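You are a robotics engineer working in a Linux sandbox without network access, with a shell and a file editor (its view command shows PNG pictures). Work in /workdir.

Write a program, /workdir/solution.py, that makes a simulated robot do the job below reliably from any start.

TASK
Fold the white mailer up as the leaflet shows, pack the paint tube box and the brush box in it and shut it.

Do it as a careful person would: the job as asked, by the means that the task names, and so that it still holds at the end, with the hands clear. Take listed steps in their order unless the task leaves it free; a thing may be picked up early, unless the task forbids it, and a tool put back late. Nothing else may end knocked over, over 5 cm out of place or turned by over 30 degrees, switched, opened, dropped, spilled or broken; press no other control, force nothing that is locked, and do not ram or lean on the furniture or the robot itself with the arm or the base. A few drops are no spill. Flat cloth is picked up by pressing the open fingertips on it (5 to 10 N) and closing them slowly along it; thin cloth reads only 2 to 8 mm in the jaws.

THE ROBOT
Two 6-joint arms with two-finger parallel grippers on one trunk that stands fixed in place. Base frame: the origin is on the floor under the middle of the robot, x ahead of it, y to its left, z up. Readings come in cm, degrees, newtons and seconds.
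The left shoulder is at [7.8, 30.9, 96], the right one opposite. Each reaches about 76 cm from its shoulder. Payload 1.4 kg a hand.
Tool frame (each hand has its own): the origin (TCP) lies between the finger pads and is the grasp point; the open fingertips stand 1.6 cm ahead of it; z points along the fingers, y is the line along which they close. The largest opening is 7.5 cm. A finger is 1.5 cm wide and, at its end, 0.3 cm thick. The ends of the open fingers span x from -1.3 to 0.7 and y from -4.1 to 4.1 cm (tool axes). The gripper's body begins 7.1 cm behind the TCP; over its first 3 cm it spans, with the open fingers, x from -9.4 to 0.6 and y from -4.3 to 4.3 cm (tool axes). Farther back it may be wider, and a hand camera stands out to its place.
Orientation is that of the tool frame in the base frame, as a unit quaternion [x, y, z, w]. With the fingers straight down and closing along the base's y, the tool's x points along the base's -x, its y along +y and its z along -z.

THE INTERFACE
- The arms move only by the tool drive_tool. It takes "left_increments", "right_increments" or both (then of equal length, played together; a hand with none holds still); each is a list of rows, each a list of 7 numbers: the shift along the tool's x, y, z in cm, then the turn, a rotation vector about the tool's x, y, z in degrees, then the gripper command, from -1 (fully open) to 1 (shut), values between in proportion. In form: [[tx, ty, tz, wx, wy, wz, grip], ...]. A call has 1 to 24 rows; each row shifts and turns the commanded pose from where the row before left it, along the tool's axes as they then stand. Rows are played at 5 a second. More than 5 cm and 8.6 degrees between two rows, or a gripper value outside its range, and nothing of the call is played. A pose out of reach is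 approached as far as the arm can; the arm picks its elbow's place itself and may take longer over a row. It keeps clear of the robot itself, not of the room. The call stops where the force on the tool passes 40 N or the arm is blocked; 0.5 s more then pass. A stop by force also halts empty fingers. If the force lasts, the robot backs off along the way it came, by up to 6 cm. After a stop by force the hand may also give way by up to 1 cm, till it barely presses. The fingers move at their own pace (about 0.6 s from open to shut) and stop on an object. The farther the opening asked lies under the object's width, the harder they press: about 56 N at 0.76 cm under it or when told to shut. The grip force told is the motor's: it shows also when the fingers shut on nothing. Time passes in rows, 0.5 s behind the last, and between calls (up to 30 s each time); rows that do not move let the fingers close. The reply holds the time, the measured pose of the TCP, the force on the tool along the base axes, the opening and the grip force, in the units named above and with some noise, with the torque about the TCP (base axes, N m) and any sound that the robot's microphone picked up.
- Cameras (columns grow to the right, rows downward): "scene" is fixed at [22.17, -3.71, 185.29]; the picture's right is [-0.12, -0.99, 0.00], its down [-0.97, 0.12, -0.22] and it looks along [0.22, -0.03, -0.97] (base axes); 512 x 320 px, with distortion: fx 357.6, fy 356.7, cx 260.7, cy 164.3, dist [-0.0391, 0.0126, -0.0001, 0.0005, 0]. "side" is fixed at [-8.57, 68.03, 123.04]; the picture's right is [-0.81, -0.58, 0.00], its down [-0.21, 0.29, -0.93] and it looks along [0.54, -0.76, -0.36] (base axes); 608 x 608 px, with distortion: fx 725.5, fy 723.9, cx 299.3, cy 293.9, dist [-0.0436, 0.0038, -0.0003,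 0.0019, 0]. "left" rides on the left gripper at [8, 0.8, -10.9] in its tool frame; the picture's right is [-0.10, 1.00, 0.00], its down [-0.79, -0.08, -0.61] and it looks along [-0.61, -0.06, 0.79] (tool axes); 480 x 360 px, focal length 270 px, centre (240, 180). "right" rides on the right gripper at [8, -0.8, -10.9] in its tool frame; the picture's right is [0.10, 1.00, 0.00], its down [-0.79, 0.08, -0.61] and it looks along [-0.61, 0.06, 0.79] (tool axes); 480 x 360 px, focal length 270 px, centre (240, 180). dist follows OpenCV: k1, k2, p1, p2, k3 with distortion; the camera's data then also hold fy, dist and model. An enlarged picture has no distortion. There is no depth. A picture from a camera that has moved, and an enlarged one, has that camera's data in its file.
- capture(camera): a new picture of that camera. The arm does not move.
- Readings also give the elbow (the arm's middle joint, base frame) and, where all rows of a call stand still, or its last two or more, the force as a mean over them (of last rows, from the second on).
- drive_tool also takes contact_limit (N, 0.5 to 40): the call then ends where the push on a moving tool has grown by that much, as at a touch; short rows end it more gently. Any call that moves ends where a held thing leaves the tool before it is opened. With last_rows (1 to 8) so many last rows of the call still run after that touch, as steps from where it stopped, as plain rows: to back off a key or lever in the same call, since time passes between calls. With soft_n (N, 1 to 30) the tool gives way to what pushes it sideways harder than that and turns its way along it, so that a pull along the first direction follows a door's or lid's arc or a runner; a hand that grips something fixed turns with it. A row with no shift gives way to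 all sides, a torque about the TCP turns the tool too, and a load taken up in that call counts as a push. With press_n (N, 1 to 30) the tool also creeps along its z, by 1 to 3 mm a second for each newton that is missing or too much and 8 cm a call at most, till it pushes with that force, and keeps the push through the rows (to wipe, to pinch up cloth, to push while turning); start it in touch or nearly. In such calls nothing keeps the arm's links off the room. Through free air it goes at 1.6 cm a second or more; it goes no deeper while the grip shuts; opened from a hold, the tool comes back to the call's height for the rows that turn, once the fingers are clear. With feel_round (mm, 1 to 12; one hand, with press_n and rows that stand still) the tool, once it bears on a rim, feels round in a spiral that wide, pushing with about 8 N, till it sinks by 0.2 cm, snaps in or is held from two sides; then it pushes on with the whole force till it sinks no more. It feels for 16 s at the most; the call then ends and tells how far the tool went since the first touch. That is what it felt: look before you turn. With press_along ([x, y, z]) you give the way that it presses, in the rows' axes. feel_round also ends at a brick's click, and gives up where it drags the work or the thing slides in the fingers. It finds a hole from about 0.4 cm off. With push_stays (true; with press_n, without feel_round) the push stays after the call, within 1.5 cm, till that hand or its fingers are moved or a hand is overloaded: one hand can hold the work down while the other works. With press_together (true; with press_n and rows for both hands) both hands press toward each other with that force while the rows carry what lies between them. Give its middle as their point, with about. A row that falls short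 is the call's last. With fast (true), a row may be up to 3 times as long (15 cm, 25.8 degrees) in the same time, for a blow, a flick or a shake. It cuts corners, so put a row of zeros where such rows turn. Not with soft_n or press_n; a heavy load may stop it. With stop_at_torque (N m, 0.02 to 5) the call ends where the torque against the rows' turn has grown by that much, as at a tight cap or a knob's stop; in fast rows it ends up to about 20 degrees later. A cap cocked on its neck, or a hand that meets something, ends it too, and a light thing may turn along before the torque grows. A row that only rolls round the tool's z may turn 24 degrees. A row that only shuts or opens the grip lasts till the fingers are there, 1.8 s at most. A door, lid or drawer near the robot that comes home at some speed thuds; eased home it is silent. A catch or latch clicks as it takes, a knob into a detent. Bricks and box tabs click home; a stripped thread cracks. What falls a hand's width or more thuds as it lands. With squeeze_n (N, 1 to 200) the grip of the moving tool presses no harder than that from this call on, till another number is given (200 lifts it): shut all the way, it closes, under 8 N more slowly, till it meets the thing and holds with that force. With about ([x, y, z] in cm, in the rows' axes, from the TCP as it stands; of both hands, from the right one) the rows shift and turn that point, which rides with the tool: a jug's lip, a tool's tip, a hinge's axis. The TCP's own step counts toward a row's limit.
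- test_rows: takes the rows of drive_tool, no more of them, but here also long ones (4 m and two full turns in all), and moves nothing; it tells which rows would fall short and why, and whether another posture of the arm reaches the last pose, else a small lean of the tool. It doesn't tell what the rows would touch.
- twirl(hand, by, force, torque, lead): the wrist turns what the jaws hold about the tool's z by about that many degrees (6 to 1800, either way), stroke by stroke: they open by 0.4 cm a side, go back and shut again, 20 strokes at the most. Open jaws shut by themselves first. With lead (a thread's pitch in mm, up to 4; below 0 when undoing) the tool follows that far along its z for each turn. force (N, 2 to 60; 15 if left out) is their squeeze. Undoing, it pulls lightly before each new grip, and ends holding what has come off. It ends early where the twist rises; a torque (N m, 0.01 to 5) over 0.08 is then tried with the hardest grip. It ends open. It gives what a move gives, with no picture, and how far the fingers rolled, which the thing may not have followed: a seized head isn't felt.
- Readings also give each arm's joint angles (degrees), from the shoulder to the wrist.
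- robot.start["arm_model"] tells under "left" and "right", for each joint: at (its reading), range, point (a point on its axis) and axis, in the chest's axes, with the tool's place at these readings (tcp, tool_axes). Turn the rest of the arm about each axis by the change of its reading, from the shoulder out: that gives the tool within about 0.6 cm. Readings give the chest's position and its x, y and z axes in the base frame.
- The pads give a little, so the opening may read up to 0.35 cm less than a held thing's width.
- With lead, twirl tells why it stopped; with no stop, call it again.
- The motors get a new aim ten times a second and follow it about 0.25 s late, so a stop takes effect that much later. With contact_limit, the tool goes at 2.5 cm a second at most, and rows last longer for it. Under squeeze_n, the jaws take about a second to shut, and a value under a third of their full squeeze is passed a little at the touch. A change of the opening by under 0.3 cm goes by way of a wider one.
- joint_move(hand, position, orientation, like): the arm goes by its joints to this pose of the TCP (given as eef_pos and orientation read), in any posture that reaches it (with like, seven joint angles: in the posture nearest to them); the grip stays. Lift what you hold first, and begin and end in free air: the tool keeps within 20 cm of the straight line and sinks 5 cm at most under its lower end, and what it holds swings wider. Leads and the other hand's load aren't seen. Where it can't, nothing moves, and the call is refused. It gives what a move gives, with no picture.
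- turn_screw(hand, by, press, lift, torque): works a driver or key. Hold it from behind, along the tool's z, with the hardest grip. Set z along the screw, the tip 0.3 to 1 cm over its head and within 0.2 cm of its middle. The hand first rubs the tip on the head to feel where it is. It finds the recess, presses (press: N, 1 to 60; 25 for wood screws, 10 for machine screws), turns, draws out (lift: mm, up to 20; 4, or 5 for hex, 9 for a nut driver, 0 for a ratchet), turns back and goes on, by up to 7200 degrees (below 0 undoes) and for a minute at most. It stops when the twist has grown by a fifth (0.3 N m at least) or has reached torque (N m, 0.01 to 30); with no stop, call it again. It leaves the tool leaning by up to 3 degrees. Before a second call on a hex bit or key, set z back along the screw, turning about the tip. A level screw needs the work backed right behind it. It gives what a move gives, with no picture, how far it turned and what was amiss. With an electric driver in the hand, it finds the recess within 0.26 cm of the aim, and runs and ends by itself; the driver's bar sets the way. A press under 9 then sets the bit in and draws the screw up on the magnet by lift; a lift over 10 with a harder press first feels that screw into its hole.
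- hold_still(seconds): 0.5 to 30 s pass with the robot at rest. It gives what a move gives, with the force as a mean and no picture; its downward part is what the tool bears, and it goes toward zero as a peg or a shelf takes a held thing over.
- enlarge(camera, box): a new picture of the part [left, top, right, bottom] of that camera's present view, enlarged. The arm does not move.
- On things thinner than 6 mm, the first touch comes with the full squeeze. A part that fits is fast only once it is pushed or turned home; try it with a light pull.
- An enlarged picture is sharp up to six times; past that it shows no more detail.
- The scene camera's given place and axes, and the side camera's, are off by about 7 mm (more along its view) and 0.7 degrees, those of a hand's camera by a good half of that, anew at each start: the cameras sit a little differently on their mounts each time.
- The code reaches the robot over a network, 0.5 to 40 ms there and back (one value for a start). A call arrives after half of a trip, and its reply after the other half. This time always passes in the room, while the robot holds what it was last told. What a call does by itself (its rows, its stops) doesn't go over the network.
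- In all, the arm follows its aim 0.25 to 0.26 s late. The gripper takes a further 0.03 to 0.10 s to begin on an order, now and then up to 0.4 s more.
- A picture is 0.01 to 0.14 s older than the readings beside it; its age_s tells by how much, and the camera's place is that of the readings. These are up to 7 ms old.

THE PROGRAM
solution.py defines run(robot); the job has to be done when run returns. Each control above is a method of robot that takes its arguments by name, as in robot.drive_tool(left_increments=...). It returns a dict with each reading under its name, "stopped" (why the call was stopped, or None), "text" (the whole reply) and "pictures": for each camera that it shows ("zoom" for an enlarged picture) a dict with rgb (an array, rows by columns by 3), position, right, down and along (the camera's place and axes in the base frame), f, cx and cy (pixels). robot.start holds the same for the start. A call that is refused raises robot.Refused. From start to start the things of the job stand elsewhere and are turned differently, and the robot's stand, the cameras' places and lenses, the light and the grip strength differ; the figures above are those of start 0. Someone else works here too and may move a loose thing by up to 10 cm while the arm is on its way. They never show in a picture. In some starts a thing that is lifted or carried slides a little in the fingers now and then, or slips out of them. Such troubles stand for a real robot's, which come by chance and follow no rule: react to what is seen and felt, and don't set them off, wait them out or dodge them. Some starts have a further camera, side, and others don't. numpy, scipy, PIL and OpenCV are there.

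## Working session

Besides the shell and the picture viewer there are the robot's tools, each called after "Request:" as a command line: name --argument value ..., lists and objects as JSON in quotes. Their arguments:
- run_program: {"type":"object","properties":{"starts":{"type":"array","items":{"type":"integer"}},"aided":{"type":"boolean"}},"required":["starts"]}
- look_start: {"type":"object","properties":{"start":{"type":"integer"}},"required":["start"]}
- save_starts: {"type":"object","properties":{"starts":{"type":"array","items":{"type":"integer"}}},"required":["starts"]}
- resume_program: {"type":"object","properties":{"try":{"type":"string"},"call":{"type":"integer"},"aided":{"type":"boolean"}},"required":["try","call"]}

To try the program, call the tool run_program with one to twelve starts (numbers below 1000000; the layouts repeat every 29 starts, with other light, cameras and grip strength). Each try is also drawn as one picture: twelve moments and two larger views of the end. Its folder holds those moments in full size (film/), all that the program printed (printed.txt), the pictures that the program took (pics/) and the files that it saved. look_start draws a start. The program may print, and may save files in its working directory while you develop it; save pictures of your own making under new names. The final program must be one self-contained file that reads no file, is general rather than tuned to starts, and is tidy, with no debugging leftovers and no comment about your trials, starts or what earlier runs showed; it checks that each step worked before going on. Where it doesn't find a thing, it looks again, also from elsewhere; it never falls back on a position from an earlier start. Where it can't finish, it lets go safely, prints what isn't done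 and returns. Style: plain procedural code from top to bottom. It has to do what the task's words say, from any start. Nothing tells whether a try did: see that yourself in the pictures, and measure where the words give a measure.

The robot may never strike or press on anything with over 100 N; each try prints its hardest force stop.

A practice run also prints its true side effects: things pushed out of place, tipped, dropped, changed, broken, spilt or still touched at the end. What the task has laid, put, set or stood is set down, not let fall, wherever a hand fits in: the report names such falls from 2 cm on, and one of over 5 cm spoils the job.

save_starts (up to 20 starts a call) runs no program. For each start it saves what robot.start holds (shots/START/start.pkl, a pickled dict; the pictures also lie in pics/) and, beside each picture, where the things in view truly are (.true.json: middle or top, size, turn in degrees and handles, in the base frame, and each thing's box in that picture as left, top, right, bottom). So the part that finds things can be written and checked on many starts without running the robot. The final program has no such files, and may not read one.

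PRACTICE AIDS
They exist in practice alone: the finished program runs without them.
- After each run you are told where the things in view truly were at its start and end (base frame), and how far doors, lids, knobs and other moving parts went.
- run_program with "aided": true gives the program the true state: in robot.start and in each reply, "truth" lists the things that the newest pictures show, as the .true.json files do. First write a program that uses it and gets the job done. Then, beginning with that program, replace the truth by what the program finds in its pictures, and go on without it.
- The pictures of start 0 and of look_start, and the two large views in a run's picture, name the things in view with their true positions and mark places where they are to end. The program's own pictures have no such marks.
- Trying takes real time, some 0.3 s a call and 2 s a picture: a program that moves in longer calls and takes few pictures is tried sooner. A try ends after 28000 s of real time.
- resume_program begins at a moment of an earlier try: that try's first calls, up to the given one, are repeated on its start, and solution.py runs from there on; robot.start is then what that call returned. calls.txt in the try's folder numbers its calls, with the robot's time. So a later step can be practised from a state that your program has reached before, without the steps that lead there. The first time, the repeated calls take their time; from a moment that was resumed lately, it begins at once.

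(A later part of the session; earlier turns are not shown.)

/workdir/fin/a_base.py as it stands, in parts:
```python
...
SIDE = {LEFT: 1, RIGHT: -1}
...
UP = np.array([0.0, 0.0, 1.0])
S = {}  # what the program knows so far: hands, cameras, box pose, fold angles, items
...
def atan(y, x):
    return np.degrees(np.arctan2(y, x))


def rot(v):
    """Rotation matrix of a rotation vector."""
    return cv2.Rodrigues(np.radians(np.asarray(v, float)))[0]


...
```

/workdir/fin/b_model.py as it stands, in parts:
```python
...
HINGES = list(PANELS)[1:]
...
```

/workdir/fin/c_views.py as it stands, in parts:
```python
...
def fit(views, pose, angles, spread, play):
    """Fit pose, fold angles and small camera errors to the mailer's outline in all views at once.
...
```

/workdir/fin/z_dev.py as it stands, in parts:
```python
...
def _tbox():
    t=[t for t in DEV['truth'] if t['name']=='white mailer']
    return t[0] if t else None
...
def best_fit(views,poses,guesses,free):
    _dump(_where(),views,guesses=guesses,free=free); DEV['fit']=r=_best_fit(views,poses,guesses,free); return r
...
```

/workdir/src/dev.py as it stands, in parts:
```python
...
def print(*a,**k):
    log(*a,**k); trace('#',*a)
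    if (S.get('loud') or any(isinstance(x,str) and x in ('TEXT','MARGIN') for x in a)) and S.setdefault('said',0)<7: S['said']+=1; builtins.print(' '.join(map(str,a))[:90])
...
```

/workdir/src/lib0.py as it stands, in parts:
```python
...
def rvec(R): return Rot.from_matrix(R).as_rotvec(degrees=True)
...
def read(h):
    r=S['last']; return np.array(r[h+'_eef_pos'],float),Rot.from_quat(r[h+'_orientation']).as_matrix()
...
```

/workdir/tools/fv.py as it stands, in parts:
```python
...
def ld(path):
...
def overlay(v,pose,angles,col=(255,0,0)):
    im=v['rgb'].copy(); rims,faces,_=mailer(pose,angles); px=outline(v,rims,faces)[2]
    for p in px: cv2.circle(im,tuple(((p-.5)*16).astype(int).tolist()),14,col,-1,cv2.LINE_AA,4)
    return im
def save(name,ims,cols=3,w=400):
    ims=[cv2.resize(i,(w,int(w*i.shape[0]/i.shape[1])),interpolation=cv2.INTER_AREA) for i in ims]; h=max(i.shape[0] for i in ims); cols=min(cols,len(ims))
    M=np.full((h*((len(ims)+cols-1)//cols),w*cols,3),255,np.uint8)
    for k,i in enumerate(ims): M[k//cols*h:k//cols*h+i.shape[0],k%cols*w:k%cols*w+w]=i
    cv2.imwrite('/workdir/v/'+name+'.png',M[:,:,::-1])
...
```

```bash
cd /workdir; grep -n "take_lid" runs/068_start60/trace.txt | cut -c1-260 | head -12; echo; grep -n "take_lid" runs/069_start44/trace.txt | cut -c1-260 | head -12; echo;  grep -n "take_lid" runs/069_start32/trace.txt | cut -c1-260 | head -12
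```

```text
62:70 take_lid:9 l [-2.2  6.3  0.2] e[-0.4  0.3 -0.1] F[-1  1 13] g4.01 r [ 19.4 -10.6   9.7] e[0.3 0.  0.4] F[-3  0  0] g5.06 | back=11 @42.8 -1.6 y2 t0
63:# 73 take_lid:10 sc 84/4 moved [0. 0.] e [-0.7 -0.1] -1.0 back 17(11) | back=11 @42.8 -1.6 y2 t0
64:74 take_lid:12 l [-2.2  6.3  0.2] e[-0.4  0.3 -0.1] F[ 0  0 12] g4.01 r [19.1 -3.9  4.2] e[ 0.3 -0.2  0.3] F[-4 -1  1] g5.06 | back=12 @42.8 -1.6 y2 t0
65:75 take_lid:13 l [-2.2  6.3  0.2] e[-0.4  0.3 -0.1] F[ 0  0 12] g4.01 r [ 4.1 -5.  15.8] e[0.5 0.2 0.9] F[3 0 2] g2.98 | back=79 lid=10 tuck=3 @42.9 -1.6 y2 t0
66:76 take_lid:15 l [-2.2  6.3  0.2] e[-0.4  0.3 -0.1] F[ 0  1 13] g4.01 r [ 3.1 -1.5 11.6] e[0.1 0.  0.2] F[ 1 -1  1] g2.98 | back=85 lid=7 @42.9 -1.6 y2 t0
67:77 take_lid:16 l [-2.2  6.2  0.2] e[-0.4  0.2 -0.1] F[ 0  0 12] g4.01 r [ 4.3 -1.6 11.4] e[-0.1 -0.1  0.1] F[ 0 -1  0] g0.23 | back=87 lid=4 @42.7 -1.6 y1 t0
68:# 80 take_lid:28 sc 115/1 moved [-0.1 -0.1] e [-0.8 -0.2] -0.3 | back=87 lid=4 @42.7 -1.6 y1 t0
69:# == take_lid at call 80, t=108
80:92 retake_lid:5 l [-2.2 18.1 11. ] e[-0.2  0.1  0. ] F[-1 -1  0] g7.48 r [ 4.9 -1.5 11.5] e[ 0.1 -0.1  0.1] F[-1  1  0] g0.21 | back=87 @45.5 -8.6 y-9 t1
81:93 retake_lid:7 l [-2.2 18.1 11. ] e[-0.2  0.1  0. ] F[-1  1  1] g7.48 r [ 4.6 -1.4 11.5] e[-0.1  0.1 -0. ] F[ 1  1 -1] g3.52 | back=84 @45.5 -8.6 y-9 t0
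82:# 96 retake_lid:11 sc 208/0 moved [0.1 0.3] e [-0.8 -0.1] -0.9 back 85(84) lid 0(1) | back=84 @45.5 -8.6 y-9 t0
83:97 retake_lid:15 l [-2.2 17.7 11.1] e[-0.2  0.1  0.1] F[-1  1  1] g7.48 r [ 5.3 -1.5 11.2] e[-0.1 -0.   0.1] F[0 0 1] g3.52 | back=84 @45.5 -8.6 y-9 t0

53:60 take_lid:9 l [19.  10.7  9.6] e[-0.1  0.   0.3] F[-1  0  0] g5.01 r [-2.1 -6.3  0.5] e[-0.3 -0.3  0.2] F[-1 -2 15] g3.95 | back=12 @41.2 1.9 y0 t0
54:# 63 take_lid:10 sc 109/0 moved [-0. -0.] e [-0.1 -0.2] -0.8 back 14(12) | back=12 @41.2 1.9 y0 t0
55:64 take_lid:12 l [19.1  3.6  3.2] e[-0.1 -0.   0.1] F[-1 -1  1] g5.01 r [-2.  -6.3  0.5] e[-0.3 -0.3  0.2] F[-2 -1 13] g3.95 | back=12 @41.2 1.9 y0 t0
56:65 take_lid:13 l [ 3.3  5.5 14.7] e[-0.3  0.2 -0.2] F[3 0 0] g3.02 r [-2.  -6.2  0.5] e[-0.3 -0.2  0.2] F[-1 -2 15] g3.97 | back=82 lid=10 @41.2 1.9 y-1 t0
57:66 take_lid:15 l [ 3.   1.5 11.4] e[-0.1  0.   0. ] F[2 0 1] g3.02 r [-2.1 -6.2  0.5] e[-0.3 -0.2  0.2] F[-2 -3 15] g3.97 | back=86 lid=6 @41.2 1.9 y-1 t0
58:67 take_lid:16 l [ 4.4  1.6 11.4] e[-0.   0.1  0. ] F[0 1 1] g0.19 r [-2.1 -6.2  0.5] e[-0.4 -0.2  0.2] F[-2 -1 15] g3.97 | back=88 lid=3 @41.1 1.9 y0 t0
59:# 70 take_lid:28 sc 82/0 moved [-0.1  0.1] e [-0.1 -0.1] -0.7 | back=88 lid=3 @41.1 1.9 y0 t0
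60:# == take_lid at call 70, t=92
71:82 retake_lid:5 l [ 4.8  1.5 11.4] e[0. 0. 0.] F[-1  0  0] g0.16 r [ -2.1 -18.   11.1] e[-0.1 -0.   0.1] F[-2  0  0] g7.49 | back=87 @43.3 8.9 y10 t0
72:83 retake_lid:7 l [ 4.7  1.4 11.4] e[-0.1 -0.1 -0. ] F[0 0 0] g3.51 r [ -2.1 -18.   11.1] e[-0.1  0.   0.1] F[-1  0 -1] g7.49 | back=83 @43.3 8.9 y10 t0
73:# 86 retake_lid:11 sc 198/0 moved [ 0.  -0.3] e [-0.  -0.2] 0.1 back 84(83) lid 0(1) | back=83 @43.3 8.9 y10 t0
74:87 retake_lid:15 l [ 5.6  1.5 11.2] e[0.  0.  0.1] F[-1  1  1] g3.51 r [ -2.  -17.7  11.1] e[-0.1  0.   0.1] F[-1  1  0] g7.49 | back=83 @43.3 8.9 y10 t0

53:60 take_lid:9 l [-2.   6.2  0.5] e[-0.2  0.2  0.2] F[ 0  1 14] g4.01 r [ 18.8 -10.6   9.5] e[-0.3  0.1  0.2] F[-3  0  0] g5.02 | back=13 @39.2 -1.5 y1 t0
54:# 63 take_lid:10 sc 118/0 moved [-0. -0.] e [ 0.5 -0.2] -0.2 back 13(13) | back=13 @39.2 -1.5 y1 t0
55:64 take_lid:12 l [-1.9  6.2  0.5] e[-0.2  0.2  0.2] F[-1  0 14] g4.01 r [19.  -3.4  3.4] e[-0.2  0.3  0.4] F[-1 -1  1] g5.02 | back=13 @39.2 -1.5 y1 t0
56:65 take_lid:13 l [-1.9  6.2  0.5] e[-0.2  0.2  0.2] F[-1  2 14] g4.01 r [ 3.4 -5.3 14.7] e[-0.2 -0.1 -0.2] F[3 0 0] g2.99 | back=82 lid=10 @39.3 -1.5 y1 t0
57:66 take_lid:15 l [-1.9  6.2  0.5] e[-0.2  0.2  0.2] F[-1  2 15] g4.01 r [ 3.  -1.6 11.5] e[-0.1 -0.1  0.1] F[1 0 1] g2.99 | back=87 lid=6 @39.3 -1.5 y1 t0
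58:67 take_lid:16 l [-1.9  6.2  0.5] e[-0.2  0.2  0.2] F[-1  1 14] g4.01 r [ 4.5 -1.5 11.4] e[ 0.1 -0.   0. ] F[0 0 0] g0.20 | back=88 @39.2 -1.6 y1 t0
59:# 70 take_lid:28 sc 83/0 moved [-0.1 -0. ] e [ 0.4 -0.1] 0.2 | back=88 @39.2 -1.6 y1 t0
60:# == take_lid at call 70, t=93
71:82 retake_lid:5 l [-2.2 18.2 11. ] e[-0.2  0.2  0. ] F[-1 -1  0] g7.49 r [ 4.7 -1.5 11.5] e[-0.1  0.1  0.1] F[-1  0  0] g0.21 | back=86 @41.3 -8.8 y-10 t1
72:83 retake_lid:7 l [-2.2 18.2 11. ] e[-0.2  0.2  0. ] F[-1  0 -1] g7.49 r [ 4.8 -1.6 11.5] e[0.1 0.  0. ] F[1 1 1] g3.50 | back=83 @41.4 -8.7 y-9 t0
73:# 86 retake_lid:11 sc 140/0 moved [-0.2  0.2] e [ 0.5 -0.1] -0.7 back 84(83) lid -0(1) | back=83 @41.4 -8.7 y-9 t0
74:87 retake_lid:15 l [-1.9 18.  11. ] e[-0.2  0.2  0. ] F[-1  0  1] g7.49 r [ 5.5 -1.6 11.2] e[-0.  -0.1  0. ] F[-1  0  0] g3.50 | back=83 @41.4 -8.7 y-9 t0
```

```bash
cd /workdir; cat tools/fv.py; cat fin/e_look.py; python3 tools/fv.py a 069_start60:063 069_start60:071; python3 -c "
from PIL import Image
im=Image.open('runs/069_start60/film/07_89s.png'); print(im.size); im=Image.open('v/a.png'); print(im.size)"
```

```text
# load fin code + dumps; draw overlays
import glob,sys,pickle
exec(''.join(open(f).read() for f in sorted(glob.glob('/workdir/fin/[a-i]_*.py'))))
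np.set_printoptions(precision=1,suppress=True,linewidth=200)
TN={'front wall':'front','back wall':'back','lid':'lid','tuck flap':'tuck'}
for _w in HANDS:
    for _a,_b in (('front ear',)*2,('back ear',)*2,('outer wall','outer'),('wall top','top'),('inner wall','inner'),('lid wing','wing')): TN[_w+' '+_a]=_w+' '+_b
def ld(path):
    D=pickle.load(open(path,'rb')); S.clear(); S.update(D['S']); out=[]
    for v in D['views']:
        v['rgb']=cv2.imdecode(v['rgb'],1)
        red,green,blue=cv2.split(cv2.GaussianBlur(v['rgb'].astype(np.float32),(0,0),.7))
        v['index']=np.where(red<246,(green-red)/(green+red+40),-1); v['red']=red>1.55*np.maximum(green,blue)+8; v['blue']=(blue>1.25*red+8)&(blue>1.05*green+4)
        c=v['camera']; hulls=[h for hand,arm in v['arms'].items() for h in arm_hulls(hand,*arm,.15 if hand==c else .6,hand!=c)]
        v['free']=1-cover(v,hulls,solid=True).astype(np.float32); out.append(tinted(v) if c in S['tints'] else v)
    D['views']=out; D['T']={TN[t['name'][13:]]:t['now'] for t in D['truth'] if t['name'][13:] in TN and 'now' in t}
    return D
def overlay(v,pose,angles,col=(255,0,0)):
    im=v['rgb'].copy(); rims,faces,_=mailer(pose,angles); px=outline(v,rims,faces)[2]
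    for p in px: cv2.circle(im,tuple(((p-.5)*16).astype(int).tolist()),14,col,-1,cv2.LINE_AA,4)
    return im
def save(name,ims,cols=3,w=400):
    ims=[cv2.resize(i,(w,int(w*i.shape[0]/i.shape[1])),interpolation=cv2.INTER_AREA) for i in ims]; h=max(i.shape[0] for i in ims); cols=min(cols,len(ims))
    M=np.full((h*((len(ims)+cols-1)//cols),w*cols,3),255,np.uint8)
    for k,i in enumerate(ims): M[k//cols*h:k//cols*h+i.shape[0],k%cols*w:k%cols*w+w]=i
    cv2.imwrite('/workdir/v/'+name+'.png',M[:,:,::-1])
if __name__=='__main__' and len(sys.argv)>2:
    ims=[]
    for a in sys.argv[2:]:
        run,tag=a.split(':'); D=ld(sorted(glob.glob(f'/workdir/runs/{run}/d*{tag}*.pkl'))[-1])
        sc,pose,ang,bare=best_fit(D['views'],[S['box']],D['guesses'],D['free']); print(a,round(sc),bare,{k:round(ang[k]) for k in D['free']})
        ims+=[overlay(v,pose,ang) for v in D['views']]
    save(sys.argv[1],ims)
# ---------------------------------------------------------------- looking

STANCES = ((28, 22), (30, 36), (24, 14))  # x and |y| of places high above the table


def stance(hand, k=0):
    x, y = STANCES[k]
    return np.array([x, y * SIDE[hand], 97.0]), pointing(0, 0, 180), OPEN, ZERO


def capture(camera):
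    S['last'] = reply = {**S['last'], **S['robot'].capture(camera=camera)}
    return as_view(camera, reply['pictures'][camera])


def close_up(point, radius):
    """An enlarged view of the scene camera round a point of the box frame."""
    (x, y), depth = project(S['overview'], target(point)[0])
    rows, columns = S['overview']['index'].shape
    reach = np.array([columns / rows, 1]) * radius * S['overview']['f'] / depth
    box = np.clip([[x, y] - reach, [x, y] + reach], 0, [columns, rows]).astype(int).ravel().tolist()
    S['last'] = reply = {**S['last'], **S['robot'].enlarge(camera='scene', box=box)}
    return as_view('scene', reply['pictures']['zoom'])


def set_box(x, y, yaw):
    S['box'] = np.array([x, y, TABLE]), rot(yaw * UP)


def expect(angles):
    S['angles'].update(angles)


def find_blank(view):
    """The flat blank's pose in a view of the scene camera; the arms make way if it doesn't show."""
    for k in range(len(STANCES) + 1):
        view = seated(view)
        learn_tint([view])
        pose = sweep(tinted(view), (np.array([44, 0, TABLE]), np.eye(3)), {}, 26, 60, 1)
        spread = [1, 1, 0, 0, 0, 3] + [0] * len(HINGES)
        pose, _, _, matched, bare = fit([tinted(view)], pose, {}, spread, [[0, 0, 1, 0, 0, 0]])
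        if matched > 45 + 4 * bare:
            return pose
        if k < len(STANCES):
            go({hand: stance(hand, k) for hand in HANDS}, step=4, turn=8)
            view = capture('scene')
    raise RuntimeError('the mailer is not to be seen')


def calibrate():
    """Find the blank and use it as a pattern to learn the errors of the arms and the cameras."""
    view = S['overview']
    for attempt in range(3):
        S['box'] = find_blank(view)
        S.setdefault('home', S['box'][0])
        go({hand: stance(hand) for hand in HANDS}, step=4, turn=8)
        views = []
        for v, w, azimuth, tilt, x_azimuth in ((11.5, 9, 90, 15, 130), (12, 6.5, 70, 28, 80), (14, 7, 90, 40, 150)):
            go({hand: eased(hand, (target([0, v * s, w])[0], pointing(-azimuth * s, tilt, x_azimuth * s), OPEN))
                for hand, s in SIDE.items()}, step=3.5, turn=8)
            view = view if views else close_up([6, 0, 0], 24)
            views += [capture(hand) for hand in HANDS]
        for own in (views[::2], views[1::2]):
            learn_mount(own)
            learn_tint([seated(each) for each in own])
        S['box'], agreeing = learn_arms(views, S['box'])
        for hand in HANDS:
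            S[hand]['aim'] = true_pose(hand, S[hand]['q'])
        if agreeing >= 3 - attempt // 2:
            S['scene error'] = fit([tinted(seated(view))], S['box'], {}, np.zeros(6 + len(HINGES)),
                                   [[1, 1, 1, .7, .7, .7]])[2][0]
            return
        go({hand: stance(hand) for hand in HANDS}, step=4, turn=8)
        for hand in HANDS:
            S[hand].update(errors=np.zeros(12), aim=true_pose(hand, S[hand]['q'], np.zeros(12)))
        view = capture('scene')
    raise RuntimeError('the hand cameras do not agree on the mailer')


def best_fit(views, poses, guesses, free):
    """The best fit from some poses and guesses of the angles: score, pose, angles and length on bare table."""
    fits = []
    for (i, pose), (k, guess) in product(enumerate(poses), enumerate(guesses)):
        angles = {**S['angles'], **guess}
        loose = [name.endswith(('outer', 'top', 'inner')) and angles.get(name, 0) < 45 for name in HINGES]
        spread = [8 if name in free else 5 if flat else 2.5 for name, flat in zip(HINGES, loose)]
        play = [[.15] * 3 + [.5] * 3 if view['camera'] in HANDS else [.05] * 3 + [.02] * 3 for view in views]
        pose, angles, _, matched, bare = fit(views, pose, angles, [.6, .6, .15, 1.2, 1.2, 1.5] + spread, play)
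        fits.append((matched - 3 * bare - 10 * (i > 0) - 4 * (k > 0), pose, angles, bare))
    return max(fits, key=lambda each: each[0])


def measure(*free, guesses=({},)):
    """Find the mailer's place and the angles of some hinges anew. Returns the views."""
    before = S['box']
    for hand in HANDS:
        realign(hand)
    for reach in (0, 14, 24):
        if reach:
            whole = tinted(seated(capture('scene')))
            S['box'] = sweep(whole, before, S['angles'], reach, 3 * reach, 1)
        views = [tinted(seated(view)) for view in (close_up([3, 0, 3], 17), capture(LEFT), capture(RIGHT))]
        score, pose, angles, bare = best_fit(views, [S['box'], sweep(views[0], S['box'], S['angles'], 4, 9, .5)],
                                             guesses, free)
        if score > 12 and bare < 10 + score / 10:
            break
    else:
        S['box'] = before
        raise RuntimeError('the mailer is not to be seen as it should be')
    set_box(*pose[0][:2], atan(pose[1][1, 0], pose[1][0, 0]))
    expect({name: angles[name] for name in free})
    if S['holder']:
        retake()
    return views


def retake():
    """Note where along the mailer the holding hand now has it."""
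    (tip, R), (old, Q) = pose_in_box(now(S['holder'])), S['grip']
    turn = atan(np.cross(Q[:, 1], R[:, 1])[2], Q[:2, 1] @ R[:2, 1])
    S['grip'] = np.array([old[0] if holds_lid() else tip[0], tip[1], old[2]]), rot(turn * UP) @ Q


def holds_lid():
    return S['grip'][0][2] > 8


def search_item(hand):
    """Look for a hand's item from above, from one place after another."""
    for k in range(len(STANCES)):
        go({hand: stance(hand, k)}, step=4, turn=8, squeeze_n=200)
        for camera in ('scene', hand):
            found = item_in(seated(capture(camera)), hand)
            if found:
                return found
    raise RuntimeError(f'the {ITEMS[hand]["name"]} is not to be seen')


069_start60:063 89 4.4 {'back': 16}
069_start60:071 160 1.2000000000000002 {'back': 10}
(640, 400)
(1200, 600)
```

View /workdir/v/a.png

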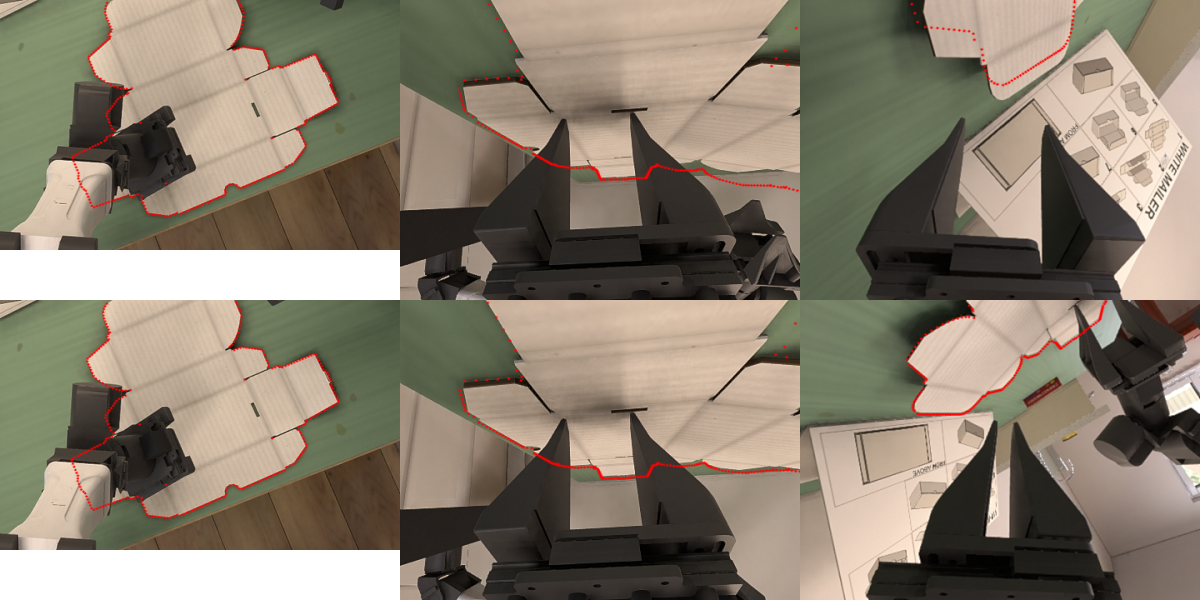

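```bash
cd /workdir; cat fin/c_views.py
```

```text
# ---------------------------------------------------------------- pictures

TABLE_TINT = 0.09  # how far the table's colour index lies over the card's
FINGER_ENDS = np.array([[.6, -3.86, 1.3], [.6, 3.86, 1.3]])  # of the open fingers, in the tool frame
ITEMS = {LEFT: {'name': 'brush box', 'colour': 'red', 'size': (12, 3, 1.2)},
         RIGHT: {'name': 'paint tube box', 'colour': 'blue', 'size': (8.5, 4, 1.2)}}


def project(view, points):
    """Pixel places and depths of points."""
    d = (np.asarray(points, float) - view['position']) @ view['axes']
    depth = np.maximum(d[..., 2], 1e-3)
    x, y = d[..., 0] / depth, d[..., 1] / depth
    if view.get('dist') is not None:
        k1, k2, p1, p2, k3 = view['dist']
        r = np.minimum(x * x + y * y, 2)
        gain = 1 + k1 * r + k2 * r ** 2 + k3 * r ** 3
        x, y = x * gain + 2 * p1 * x * y + p2 * (r + 2 * x * x), y * gain + p1 * (r + 2 * y * y) + 2 * p2 * x * y
    return np.stack([view['f'] * x + view['cx'], view.get('fy', view['f']) * y + view['cy']], -1), d[..., 2]


def pick(image, pixels, outside=0.0):
    """An image's values at rows of pixel places."""
    pixels = np.clip(pixels - .5, -9, 9999).astype(np.float32)
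    return cv2.remap(image, pixels[..., 0], pixels[..., 1], cv2.INTER_LINEAR, borderValue=outside)


def cover(view, shapes, solid=False):
    """Mask of what flat polygons, or the hulls of point sets, cover in a view."""
    mask = np.zeros(view['rgb'].shape[:2], np.uint8)
    pixels, depths = project(view, np.vstack(shapes))
    ends = np.cumsum([len(shape) for shape in shapes])
    for shape, end in zip(shapes, ends):
        q, near = pixels[end - len(shape):end], depths[end - len(shape):end] - 1
        if near.max() <= 0:
            continue
        if near.min() < 0:
            kept = []
            for i, a in enumerate(shape):
                kept += [a] * int(near[i] >= 0)
                others = range(len(shape)) if solid else [(i + 1) % len(shape)]
                kept += [a + (shape[j] - a) * near[i] / (near[i] - near[j]) for j in others if near[i] * near[j] < 0]
            q = project(view, kept)[0]
        q = ((q - .5) * 16).astype(np.int32)
        cv2.fillPoly(mask, [cv2.convexHull(q) if solid else q], 1, shift=4)
    return mask


def block(xs, ys, zs):
    return np.array([[x, y, z] for x in xs for y in ys for z in zs], float)


def tube(a, b, radius):
    a, b, turns = np.array(a, float), np.array(b, float), np.arange(0, 360, 45)
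    ring = radius * np.c_[cos(turns), sin(turns)] @ frame(b - a, x=[.3, .5, .8])[:, :2].T
    return np.vstack([a + ring, b + ring])


def arm_hulls(hand, q, gap, margin, camera=True):
    """Point sets whose hulls hold an arm and its gripper, with a margin round the fingers."""
    tip, R = true_pose(hand, q)
    inner, camera_at = gap / 2 - margin, np.array([8.7, .8 * SIDE[hand], -12])
    levels = [(1.45 + margin, -.6, .3), (-.85, -2.6, .6), (-4, -5.5, 1.9), (-6, -9.4, 2.3), (-7.1, -9.4, 2.3)]
    slices = [block((x - margin, .7 + margin), (inner, inner + thick + 2 * margin), [z]) for z, x, thick in levels]
    parts = [np.vstack(pair) * [1, s, 1] for pair in zip(slices, slices[1:]) for s in (1, -1)]
    parts.append(block((-9.4 - margin, .8 + margin), (-4.3 - margin, 4.3 + margin), (-9 - 3 * margin, -6.8)))
    if not camera:
        return [tip + (part - TIP) @ R.T for part in parts]
    parts += [tube((-4.45, 0, -10), (-4.45, 0, -20), 4.3), tube((-2, 0, -13), camera_at, 1 + margin),
              camera_at + block(*[(-2.4, 2.4)] * 3)]
    points = links(hand, q + S[hand]['errors'][:6])[0]
    way = unit(points[3] - points[2])
    points = [*points, points[3] + 11 * np.cross(way, unit(np.cross(UP, points[0] - shoulder(hand))))]
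    return [tip + (part - TIP) @ R.T for part in parts] + [tube(a, b, 4.8) for a, b in zip(points, points[1:])]


def as_view(camera, picture):
    """A picture with its colour index, and with the readings that belong to it."""
    view = dict(picture, camera=camera, position=np.array(picture['position'], float),
                axes=np.stack([picture[k] for k in ('right', 'down', 'along')], 1),
                arms={hand: (joints(hand), jaws(hand)) for hand in HANDS})
    red, green, blue = cv2.split(cv2.GaussianBlur(picture['rgb'].astype(np.float32), (0, 0), .7))
    view['index'] = np.where(red < 246, (green - red) / (green + red + 40), -1)
    view['red'] = red > 1.55 * np.maximum(green, blue) + 8
    view['blue'] = (blue > 1.25 * red + 8) & (blue > 1.05 * green + 4)
    if camera in HANDS:
        p, R = reading(camera)
        view.update(q=joints(camera), on_tool=(R.T @ (view['position'] - p) - TIP, R.T @ view['axes']))
    return view


def nudged(view, by):
    """The view with its camera shifted, and turned about its pivot."""
    turn, pivot = rot(by[3:]), view['pivot']
    return dict(view, position=pivot + by[:3] + turn @ (view['position'] - pivot), axes=turn @ view['axes'])


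def seated(view):
    """The view from its camera's calibrated place, with a mask of what the arms leave free."""
    camera = view['camera']
    if camera in HANDS:
        tip, R = true_pose(camera, view['q'])
        offset, axes = view['on_tool']
        view = dict(view, pivot=tip, position=tip + R @ (offset + S[camera]['mount']), axes=R @ axes)
    else:
        view = nudged(dict(view, pivot=view['position']), S['scene error'])
    hulls = [hull for hand, arm in view['arms'].items()
             for hull in arm_hulls(hand, *arm, .15 if hand == camera else .6, hand != camera)]
    return dict(view, free=1 - cover(view, hulls, solid=True).astype(np.float32))


def tinted(view):
    """The view with a map that is 0 on the card and 1 on the green table, and the items masked."""
    green = 1 + (view['index'] - S['tints'][view['camera']]) / TABLE_TINT
    items = cv2.dilate((view['red'] | view['blue']).astype(np.uint8), np.ones((5, 5)))
    return dict(view, green=np.clip(green, -.3, 1.3), clear=view['free'], free=view['free'] * (1 - items))


def on_plane(view, height):
    """Where each pixel's ray meets a level plane (lens distortion left aside)."""
    rows, columns = np.indices(view['index'].shape) + .5
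    rays = np.dstack([(columns - view['cx']) / view['f'], (rows - view['cy']) / view['f'], np.ones(rows.shape)])
    rays = rays @ view['axes'].T
    return view['position'][:2] + rays[..., :2] * (height - view['position'][2]) / np.minimum(rays[..., 2:], -1e-3)


def in_work_area(places):
    return (np.abs(places - [52, 0]) < [32, 48]).all(-1)


def learn_tint(views):
    """The table's colour index in one camera: the upper of the levels seen in the work area."""
    values = np.concatenate([v['index'][in_work_area(on_plane(v, TABLE)) & (v['free'] > 0)] for v in views])
    S['tints'][views[0]['camera']] = np.median(values[values > np.percentile(values, 92) - TABLE_TINT / 2])


def outline(view, rims, faces):
    """The rim samples that lie on a model's outline: numbers, 3-D normals, pixels, normals there, cm a pixel."""
    points, outward, facing = rims.transpose(1, 0, 2)
    rays = points - view['position']
    normals = np.cross(np.cross(outward, facing), rays)
    normals /= np.linalg.norm(normals, axis=1, keepdims=True)
    normals *= np.sign((normals * (outward + facing)).sum(1, keepdims=True))
    pixels, depths = project(view, points)
    across = normals @ view['axes'][:, :2]
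    length = np.linalg.norm(across, axis=1)
    across /= length[:, None]
    beside = pixels[:, None] + across[:, None] * [[2], [3.5]]
    keep = ((normals * outward).sum(1) >= 0) & ((normals * facing).sum(1) >= 0) & (depths > 2)
    keep &= pick(cover(view, faces).astype(np.float32), beside, 1.0).max(1) < .5
    keep = np.flatnonzero(keep)
    return keep, normals[keep], pixels[keep], across[keep], (depths * length / view['f'])[keep]


def edge_offsets(view, pixels, across, reach):
    """How many pixels outward of each place the nearest step from card to table lies; NaN for none."""
    steps = np.arange(-int(reach.max()) - 4, int(reach.max()) + 5)
    line = pixels[:, None] + steps[:, None] * across[:, None]
    green, free = pick(view['green'], line), pick(view['free'], line) > .99
    inner, outer = green[:, 2:-4], green[:, 3:-3]
    found = (inner < .5) & (outer >= .5) & (green[:, 4:-2] + green[:, 5:-1] + green[:, 6:] > 1.95)
    found &= free[:, :-6] & free[:, 3:-3] & free[:, 6:] & (np.minimum(green[:, 1:-5], green[:, :-6]) < .35)
    offsets = steps[2:-4] + (.5 - inner) / np.maximum(outer - inner, 1e-6)
    offsets = np.where(found & (np.abs(offsets) < reach[:, None]), offsets, np.inf)
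    nearest = offsets[np.arange(len(offsets)), np.abs(offsets).argmin(1)]
    return np.where(np.isinf(nearest), np.nan, nearest)


def sweep(view, pose, angles, reach, turn, step):
    """The shift and turn on the table that lay the model's outline best on the picture's."""
    rims, faces, _ = mailer(pose, angles)
    keep, normals = outline(view, rims, faces)[:2]
    points, normals = rims[keep, 0][::2] - pose[0], normals[::2]
    shifts = block(*[np.arange(-reach, reach + step / 2, step)] * 2, [0])
    green = cv2.blur(np.clip(view['green'], 0, 1), (3, 3)) * view['free']
    found = []
    for yaw in np.arange(-turn, turn + step, 3 * step):
        R = rot(yaw * UP)
        inner, outer = (pick(green, project(view, pose[0] + shifts[:, None] + (points + d * normals) @ R.T)[0])
                        for d in (-.7 * step, .7 * step))
        score = (outer - 1.5 * inner).mean(1)
        found.append((score.max(), pose[0] + shifts[score.argmax()], R @ pose[1]))
    return max(found, key=lambda each: each[0])[1:]


def fit(views, pose, angles, spread, play):
    """Fit pose, fold angles and small camera errors to the mailer's outline in all views at once.

    spread holds the uncertainty of the pose (shift, turn) and of each hinge, play that of each camera.
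    Returns pose, angles, camera errors, the length of outline matched and that which lies on bare table.
    """
    sigma = np.concatenate([spread, *play]) + 1e-6
    x, own = np.zeros(len(sigma)), 6 + len(HINGES)
    for scale in (2.5, 2.5, 1.8, 1.2, .8, .5, .3, .2, .1):
        pose_x = pose[0] + x[:3], rot(x[3:6]) @ pose[1]
        angles_x = {name: angles.get(name, 0) + d for name, d in zip(HINGES, x[6:])}
        rims, faces, hinges = mailer(pose_x, angles_x)
        rows, matched, bare = [np.zeros((0, len(x) + 3))], 0, 0
        for k, view in enumerate(views):
            view = nudged(view, x[own + 6 * k:][:6])
            keep, normals, pixels, across, size = outline(view, rims, faces)
            if not len(keep):
                continue
            points, J = rims[keep, 0], np.zeros((len(keep), len(x)))
            swing = np.cross(points[:, None] - hinges[:, 0], normals[:, None])
            J[:, :6] = np.c_[normals, np.radians(np.cross(points - pose_x[0], normals))]
            J[:, 6:own] = np.radians((swing * hinges[:, 1]).sum(2)) * MOVED_BY[keep]
            J[:, own + 6 * k:][:, :6] = -np.c_[normals, np.radians(np.cross(points - view['pivot'], normals))]
            reach = np.hypot(scale * np.linalg.norm(J * sigma, axis=1), .15 + 1.5 * size)
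            miss = edge_offsets(view, pixels, across, np.minimum(reach / size, 70)) * size
            rows.append(np.c_[J, miss, reach, .12 + size][~np.isnan(miss)])
            inside = pixels[:, None] - across[:, None] * np.linspace(-3, 4, 8)[:, None]
            matched += .4 * (~np.isnan(miss)).sum()
            bare += .4 * (((pick(view['green'], inside) * pick(view['free'], inside)).min(1) > .6) & np.isnan(miss)).sum()
        rows = np.vstack(rows)
        J, (miss, reach, noise) = rows[:, :-3], rows[:, -3:].T
        step = np.zeros(len(x))
        for soft in (1, .5, .3, .25):
            weight = 1 / noise ** 2 / (1 + ((miss - J @ step) / (soft * reach)) ** 2) ** 2
            step = np.linalg.solve((J.T * weight) @ J + np.diag(sigma ** -2.0), (J.T * weight) @ miss - x / sigma ** 2)
        x += step
    angles_x = {name: angles.get(name, 0) + d for name, d in zip(HINGES, x[6:])}
    return (pose[0] + x[:3], rot(x[3:6]) @ pose[1]), angles_x, x[own:].reshape(-1, 6), matched, bare


def finger_ends(view, brightness):
    """The pixel places of the open fingers' ends, or None where they don't stand out."""
    found = []
    for q in project(view, FINGER_ENDS)[0].astype(int) - 30:
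        patch = cv2.resize(brightness[q[1]:q[1] + 70, q[0]:q[0] + 60], None, fx=5, fy=5, interpolation=cv2.INTER_CUBIC)
        level = (np.percentile(patch[-60:], 20) + np.percentile(patch[:100], 25)) / 2
        for _ in range(3):
            count, labels = cv2.connectedComponents((patch < level).astype(np.uint8))
            sizes = np.bincount(labels[-1], minlength=count) * (np.arange(count) > 0)
            rows, columns = np.nonzero(labels == sizes.argmax())
            top = rows.min()
            if top < 25 or not sizes.any():
                return None
            column, end = columns[rows < top + 8].mean(), rows < top + 40
            around = patch[top - 25:top + 10, max(0, int(column) - 25):int(column) + 25]
            level = (np.percentile(around, 35) + np.median(patch[rows[end], columns[end]])) / 2
        found.append(q + [(column + .5) / 5, top / 5])
    return np.array(found)


def learn_mount(views):
    """How far a hand's camera sits off its given place, from its views of the open fingers."""
    offset, axes = views[0]['on_tool']
    view = dict(views[0], position=offset + TIP, axes=axes)
    seen = finger_ends(view, np.max([v['rgb'][..., 1] for v in views], 0).astype(np.float32))
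    if seen is not None:
        shift = least_squares(lambda x: (project(view, FINGER_ENDS - x)[0] - seen).ravel(), ZERO).x
        S[view['camera']]['mount'] = shift if np.linalg.norm(shift) < 2 else ZERO


def learn_arms(views, pose):
    """Fit both arms' errors and the flat blank's pose to the hand cameras' views of it.

    Returns that pose, and how many views agree with it for the hand that has fewer.
    """
    rough = pose
    for play in ([1, 1, 1, 4, 4, 4], [.5, .5, .5, 2, 2, 2]):
        sightings = []
        for view in map(seated, views):
            hand = view['camera']
            (by,), matched, bare = fit([tinted(view)], pose, {}, np.zeros(6 + len(HINGES)), [play])[2:]
            tip, R = true_pose(hand, view['q'])
            if matched > 20 + 3 * bare:
                sightings.append((hand, view['q'], (tip + by[:3] - pose[0]) @ pose[1], pose[1].T @ rot(by[3:]) @ R))

        def unpack(x):
            return (rough[0] + [*x[:2], 0], rot(x[2] * UP) @ rough[1]), dict(zip(HANDS, x[3:].reshape(2, 12)))

        def misses(x):
            (origin, axes), errors = unpack(x)
            rows = [x / ([1, 1, .7] + ([1.5] * 6 + [.6] * 3 + [.5] * 3) * 2)]
            for hand, q, tip, R in sightings:
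                p, Q = true_pose(hand, q, errors[hand])
                rows += [(p - origin - axes @ tip) / .1, rvec(Q @ R.T @ axes.T) / .25]
            return np.concatenate(rows)

        result = least_squares(misses, np.zeros(27), loss='soft_l1', f_scale=3)
        pose, errors = unpack(result.x)
        for hand in HANDS:
            S[hand]['errors'] = errors[hand]
    agree = np.abs(result.fun[27:].reshape(-1, 6)).max(1, initial=0) < 5
    return pose, min(sum(ok for ok, seen in zip(agree, sightings) if seen[0] == hand) for hand in HANDS)


def patch_of(view, colour, zone=True):
    """Points on the hull of the largest patch of a colour, except where it is cut off; and its pixels."""
    mask = cv2.morphologyEx((view[colour] & zone).astype(np.uint8), cv2.MORPH_CLOSE, np.ones((5, 5)))
    count, labels, stats, _ = cv2.connectedComponentsWithStats(mask * (view['free'] > 0))
    if count < 2 or stats[1:, 4].max() < 20:
        return np.zeros((0, 2)), mask > 0
    patch = cv2.dilate((labels == 1 + stats[1:, 4].argmax()).astype(np.uint8), np.ones((3, 3))) > 0
    hull = cv2.convexHull(np.argwhere(patch)[:, ::-1].astype(np.float32))[:, 0] + .5
    points = np.vstack([np.linspace(a, b, int(np.linalg.norm(b - a) / 2) + 1, endpoint=False)
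                        for a, b in zip(hull, np.roll(hull, 1, 0))])
    clear = cv2.erode(view['free'], np.ones((7, 7)), borderValue=0) * cv2.dilate(patch.astype(np.float32), np.ones((5, 5)))
    return points[pick(clear, points[None])[0] > .99], patch


def fit_block(view, points, size, centre, axes, spread):
    """Fit a block to points on its outline. Returns the mean miss in cm, its centre and its axes."""
    corners = block(*np.outer(size, [-.5, .5]))
    pixel = max(project(view, centre)[1], 5) / view['f']

    def moved(x):
        return centre + axes @ (x[:3] * spread[:3]), axes @ rot(x[3:] * spread[3:])

    def misses(x):
        middle, R = moved(x)
        q = project(view, middle + corners @ R.T)[0]
        q = q[cv2.convexHull(q.astype(np.float32), returnPoints=False)[:, 0]]
        normals = (np.roll(q, -1, 0) - q) @ [[0, -1], [1, 0]]
        normals /= np.linalg.norm(normals, axis=1, keepdims=True)
        outside = (points @ normals.T - (q * normals).sum(1)).max(1)
        return np.r_[(outside - .5) * pixel / .1, x]

    result = least_squares(misses, np.zeros(6), loss='soft_l1', max_nfev=40)
    return (.1 * np.abs(result.fun[:-6]).mean(), *moved(result.x))


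def item_in(view, hand):
    """The place of a hand's item on the table, the azimuth of its length, and whether it stands on edge."""
    length, width, thickness = ITEMS[hand]['size']
    places = on_plane(view, TABLE + 1.5)
    points, patch = patch_of(view, ITEMS[hand]['colour'], in_work_area(places))
    if len(points) < 12:
        return None
    middle = np.median(places[patch], 0)
    along = np.linalg.eigh(np.cov(places[patch].T))[1][:, 1]
    fits = [(*fit_block(view, points, size, np.array([*middle, TABLE + size[2] / 2]),
                        rot((atan(along[1], along[0]) + turn) * UP), np.array([5, 5, .05, .1, .1, 40])), standing)
            for standing, size in ((True, (length, thickness, width)), (False, (length, width, thickness)))
            for turn in (0, 25, -25)]
    miss, centre, R, standing = min(fits, key=lambda each: each[0] * (1 if each[3] else 1.3))
    bearing = atan(*(centre - shoulder(hand))[1::-1])
    azimuth = bearing + (atan(R[1, 0], R[0, 0]) - bearing + 90) % 180 - 90
    return (centre[:2], azimuth, standing) if miss < .2 + .7 * project(view, centre)[1] / view['f'] else None
```

```bash
cd /workdir; export OMP_NUM_THREADS=1; cat > /tmp/tl.py <<'E'
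import sys; sys.argv=sys.argv[:1]
exec(open('/workdir/tools/fv.py').read())
for p in sorted(glob.glob('runs/06[89]*/d*take_lid10.pkl')):
    D=ld(p); h=HANDS[::S['side']][0]; v=D['views'][1+HANDS.index(h)]
    ang={**S['angles'],**D['T']}
    sc,pose,a2,bare=best_fit(D['views'],[S['box']],D['guesses'],D['free'])
    pose=(np.r_[pose[0][:2],74],rot(atan(pose[1][1,0],pose[1][0,0])*UP))
    _,_,(by,),m,b=fit([v],pose,ang,np.zeros(6+len(HINGES)),[[1,1,1,.7,.7,.7]])
    t=[t for t in D['truth'] if t['name']=='white mailer'][0]
    print(p[5:16],p[-19:-15],h[0],'x=%.0f'%pose[0][0],'hand err (u,out,w)',by[:3]@pose[1]*[1,SIDE[h],1],by[3:],round(m),round(b),'back %.0f/%.0f'%(a2['back'],D['T'].get('back',-1)),'box e',(pose[0]-t['centre'])[:2],'%.1f'%(rvec(pose[1])[2]-t['yaw']-90),{k:round(x) for k,x in D['T'].items() if k in('lid','tuck',h+' wing')})
E
python3 /tmp/tl.py
```

```text
068_start14 d073 l x=30 hand err (u,out,w) [-0.4 -0.  -0.2] [-0.1  0.1  0.1] 17 0 back 13/13 box e [ 0.4 -0.2] -0.2 {'left wing': 1, 'tuck': 0, 'lid': 1}
068_start30 d063 l x=38 hand err (u,out,w) [-0.2  0.3  0.1] [-0.   0.   0.1] 26 0 back 13/12 box e [0.1 0.2] 0.4 {'left wing': 1, 'tuck': 0, 'lid': 1}
068_start32 d073 r x=40 hand err (u,out,w) [-0.2  0.1  0.2] [ 0.1  0.1 -0.1] 28 0 back 13/13 box e [ 0.5 -0.2] -0.3 {'right wing': 1, 'tuck': 0, 'lid': 1}
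068_start33 d081 r x=30 hand err (u,out,w) [-0.2  0.3  0.3] [ 0.1  0.  -0.2] 25 0 back 13/13 box e [ 0.1 -0.1] -0.0 {'right wing': 1, 'tuck': 0, 'lid': 1}
068_start34 d063 l x=33 hand err (u,out,w) [-0.3  0.1  0.1] [-0.1  0.1  0.1] 28 0 back 13/13 box e [-0.2  0. ] -0.9 {'left wing': 1, 'tuck': 0, 'lid': 1}
068_start36 d070 l x=30 hand err (u,out,w) [-0.4 -0.   0.1] [-0.1  0.1  0. ] 14 0 back 13/13 box e [-0.7  0.1] -0.4 {'left wing': 1, 'tuck': 0, 'lid': 1}
068_start40 d073 l x=38 hand err (u,out,w) [ 0.   0.3 -0.2] [ 0.2 -0.   0.2] 27 0 back 13/12 box e [-0.2 -0.2] 0.2 {'left wing': 1, 'tuck': 0, 'lid': 1}
068_start41 d081 l x=34 hand err (u,out,w) [-0.4  0.3  0. ] [-0.2  0.1  0. ] 22 0 back 12/13 box e [0.6 0.6] 0.6 {'left wing': 1, 'tuck': 0, 'lid': 1}
068_start42 d063 r x=38 hand err (u,out,w) [-0.1  0.3  0. ] [ 0.   0.  -0.3] 20 0 back 13/13 box e [-1. -0.] -0.3 {'right wing': 1, 'tuck': 0, 'lid': 1}
068_start45 d087 r x=38 hand err (u,out,w) [-0.2  0.2  0.6] [ 0.1  0.  -0. ] 27 0 back 11/12 box e [0.2 0.2] 0.5 {'right wing': 1, 'tuck': 0, 'lid': 1}
068_start48 d064 r x=38 hand err (u,out,w) [-0.2  0.3  0.1] [-0.   0.1 -0.1] 27 0 back 13/13 box e [-0.2 -0.3] 0.1 {'right wing': 1, 'tuck': 0, 'lid': 1}
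068_start60 d073 r x=42 hand err (u,out,w) [-1.4  0.2 -1.9] [0.1 0.3 0. ] 25 0 back 17/11 box e [-0.7 -0.1] -1.0 {'right wing': 1, 'tuck': 0, 'lid': 1}
069_start30 d063 l x=38 hand err (u,out,w) [-0.1  0.3  0.1] [-0.   0.   0.1] 26 0 back 12/12 box e [0.1 0.2] -0.3 {'left wing': 1, 'tuck': 0, 'lid': 1}
069_start32 d063 r x=40 hand err (u,out,w) [-0.3  0.1  0.2] [ 0.1  0.1 -0.2] 27 0 back 13/13 box e [ 0.5 -0.2] -0.2 {'right wing': 1, 'tuck': 0, 'lid': 1}
069_start33 d066 r x=30 hand err (u,out,w) [-0.2  0.3  0.2] [ 0.1  0.  -0.1] 26 0 back 12/12 box e [-0.1 -0.1] -0.0 {'right wing': 1, 'tuck': 0, 'lid': 1}
069_start35 d063 l x=38 hand err (u,out,w) [-0.1  0.3  0.2] [0.  0.  0.2] 27 0 back 12/11 box e [-0.1 -0. ] -0.4 {'left wing': 1, 'tuck': 0, 'lid': 0}
069_start37 d063 l x=30 hand err (u,out,w) [-0.3  0.2  0.2] [-0.1  0.   0.3] 26 0 back 12/13 box e [-1.3  0.2] -0.4 {'left wing': 1, 'tuck': 0, 'lid': 1}
069_start38 d063 l x=38 hand err (u,out,w) [-0.3  0.1  0.2] [-0.   0.   0.2] 28 0 back 12/13 box e [0.1 0.6] 0.7 {'left wing': 1, 'tuck': 0, 'lid': 1}
069_start39 d063 r x=35 hand err (u,out,w) [-0.2  0.1  0.2] [ 0.1  0.1 -0.2] 27 0 back 12/12 box e [ 0.2 -0.2] -0.2 {'right wing': 1, 'tuck': 0, 'lid': 1}
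069_start40 d063 l x=38 hand err (u,out,w) [-0.   0.3 -0.1] [ 0.1 -0.   0.3] 26 0 back 14/13 box e [-0.2 -0.2] 0.2 {'left wing': 1, 'tuck': 0, 'lid': 1}
069_start43 d063 l x=30 hand err (u,out,w) [-0.2  0.1 -0.1] [-0.1  0.1  0.2] 20 0 back 13/13 box e [ 1.  -0.1] -0.2 {'left wing': 1, 'tuck': 0, 'lid': 1}
069_start44 d063 l x=41 hand err (u,out,w) [-0.1  0.3 -0. ] [0.  0.  0.2] 25 0 back 14/12 box e [-0.1 -0.2] -0.8 {'left wing': 1, 'tuck': 0, 'lid': 1}
069_start47 d063 l x=32 hand err (u,out,w) [-0.1  0.3 -0.1] [ 0.2 -0.   0.2] 26 0 back 14/14 box e [0.1 0.2] -0.2 {'left wing': 1, 'tuck': 0, 'lid': 1}
069_start60 d063 r x=42 hand err (u,out,w) [-1.4  0.1 -1.7] [0.1 0.3 0. ] 24 0 back 16/11 box e [-0.7  0.1] -0.1 {'right wing': 1, 'tuck': 1, 'lid': 1}
069_start60 d075 r x=42 hand err (u,out,w) [-0.4  0.4  0.2] [-0.  -0.  -0.2] 24 0 back 9/11 box e [-0.7  0.1] -0.5 {'right wing': 1, 'tuck': 1, 'lid': -1}
069_start60 d087 r x=42 hand err (u,out,w) [-0.5  0.4  0.3] [ 0.   0.  -0.2] 24 0 back 11/12 box e [-0.7  0.1] -0.3 {'right wing': 1, 'tuck': 1, 'lid': -1}
069_start60 d099 r x=42 hand err (u,out,w) [-0.6  0.5  0.2] [-0.   0.  -0.2] 24 0 back 12/13 box e [-0.8  0.1] -0.6 {'right wing': 1, 'tuck': 1, 'lid': -1}
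```

```bash
cd /workdir; python3 -c "
from PIL import Image
a=Image.open('runs/069_start60/film/08_101s.png'); b=Image.open('runs/069_start60/film/09_124s.png'); c=Image.open('runs/069_start60/film/10_141s.png')
M=Image.new('RGB',(1280,400)); M.paste(a,(0,0)); M.paste(c,(640,0)); M.save('v/a.png')"
```

```text
(no output)
```

View /workdir/v/a.png

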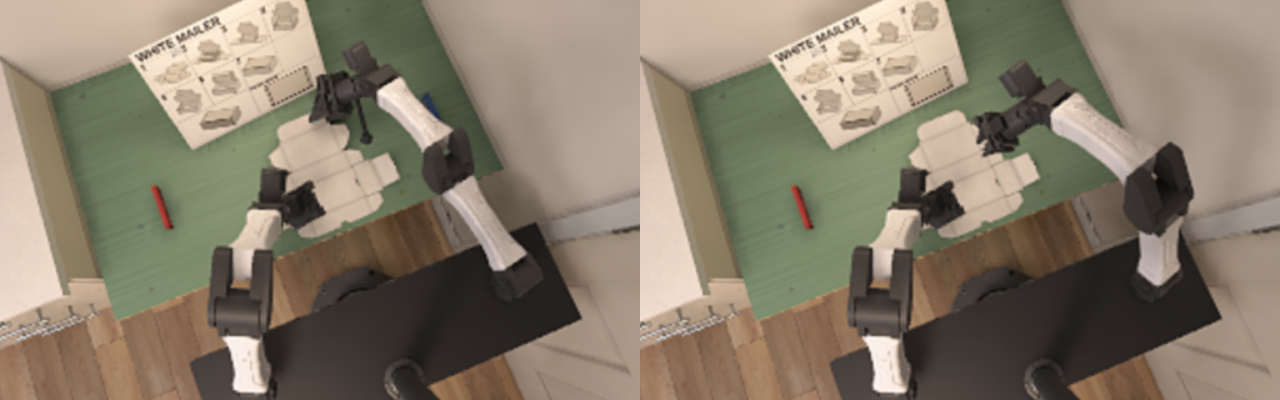

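```bash
cd /workdir; export OMP_NUM_THREADS=1; cat > /tmp/tl2.py <<'E'
import sys; sys.argv=sys.argv[:1]
exec(open('/workdir/tools/fv.py').read())
ims=[]
for p in ['runs/069_start60/d063_take_lid10.pkl','runs/069_start60/d075_take_lid10.pkl','runs/069_start32/d063_take_lid10.pkl']:
    D=ld(p); h=HANDS[::S['side']][0]; v=D['views'][1+HANDS.index(h)]
    ims.append(overlay(v,S['box'],{**S['angles'],**D['T']})); print(v['q'],v.get('age_s'),S[h]['errors'],S['angles'])
save('a',ims)
E
python3 /tmp/tl2.py; sed -n 50,54p runs/069_start60/trace.txt | cut -c1-250
```

```text
[ 3.9 66.9 43.7 38.8 43.5 26.6] 0.043 [-0.   1.  -0.4  3.5  0.4 -5.4  0.5  0.1 -0.1 -0.3 -0.2 -0.4] {'right inner': 11, 'right top': 5, 'back': 14}
[ 3.7 69.  43.  37.1 43.3 32.9] 0.035 [-0.   1.  -0.4  3.5  0.4 -5.4  0.5  0.1 -0.1 -0.3 -0.2 -0.4] {'right inner': 11, 'right top': 5, 'back': np.float64(10.173857329286768)}
[ 3.9 62.4 55.1 38.6 41.6 18.6] 0.086 [-0.2 -0.3  0.2 -1.8  1.8  2.3 -0.5  0.2 -0.3  0.3  0.1  0.2] {'right inner': 11, 'right top': 5, 'back': 14}
58 raise_back_off_table:19 l [-2.2  6.4  0.1] e[-0.4  0.4 -0.2] F[ 0 -1 10] g4.01 r [  3.6 -14.9   1.6] e[ 0.1 -0.1 -0.1] F[ 0 -1 -1] g3.00 | back=12 Rin=12 Rout=6 Rtop=6 @42.8 -1.7 y1 t0
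59 raise_back_off_table:20 l [-2.2  6.4  0.1] e[-0.4  0.4 -0.2] F[ 0  1 10] g4.01 r [  3.6 -20.7   7.9] e[ 0.1 -0.   0.1] F[ 0  0 -1] g3.00 | back=11 Rin=10 Rtop=4 @42.8 -1.7 y1 t0
# == raise_back_off_table at call 59, t=80
60 take_lid:9 l [-2.2  6.4  0.1] e[-0.4  0.4 -0.2] F[-2  1 11] g4.01 r [ 19.3 -10.6   9.9] e[0.2 0.1 0.6] F[-2  0  1] g5.01 | back=11 @42.8 -1.7 y1 t0
# 63 take_lid:10 sc 89/4 moved [ 0. -0.] e [-0.7  0.1] -0.1 back 16(11) | back=11 @42.8 -1.7 y1 t0
```

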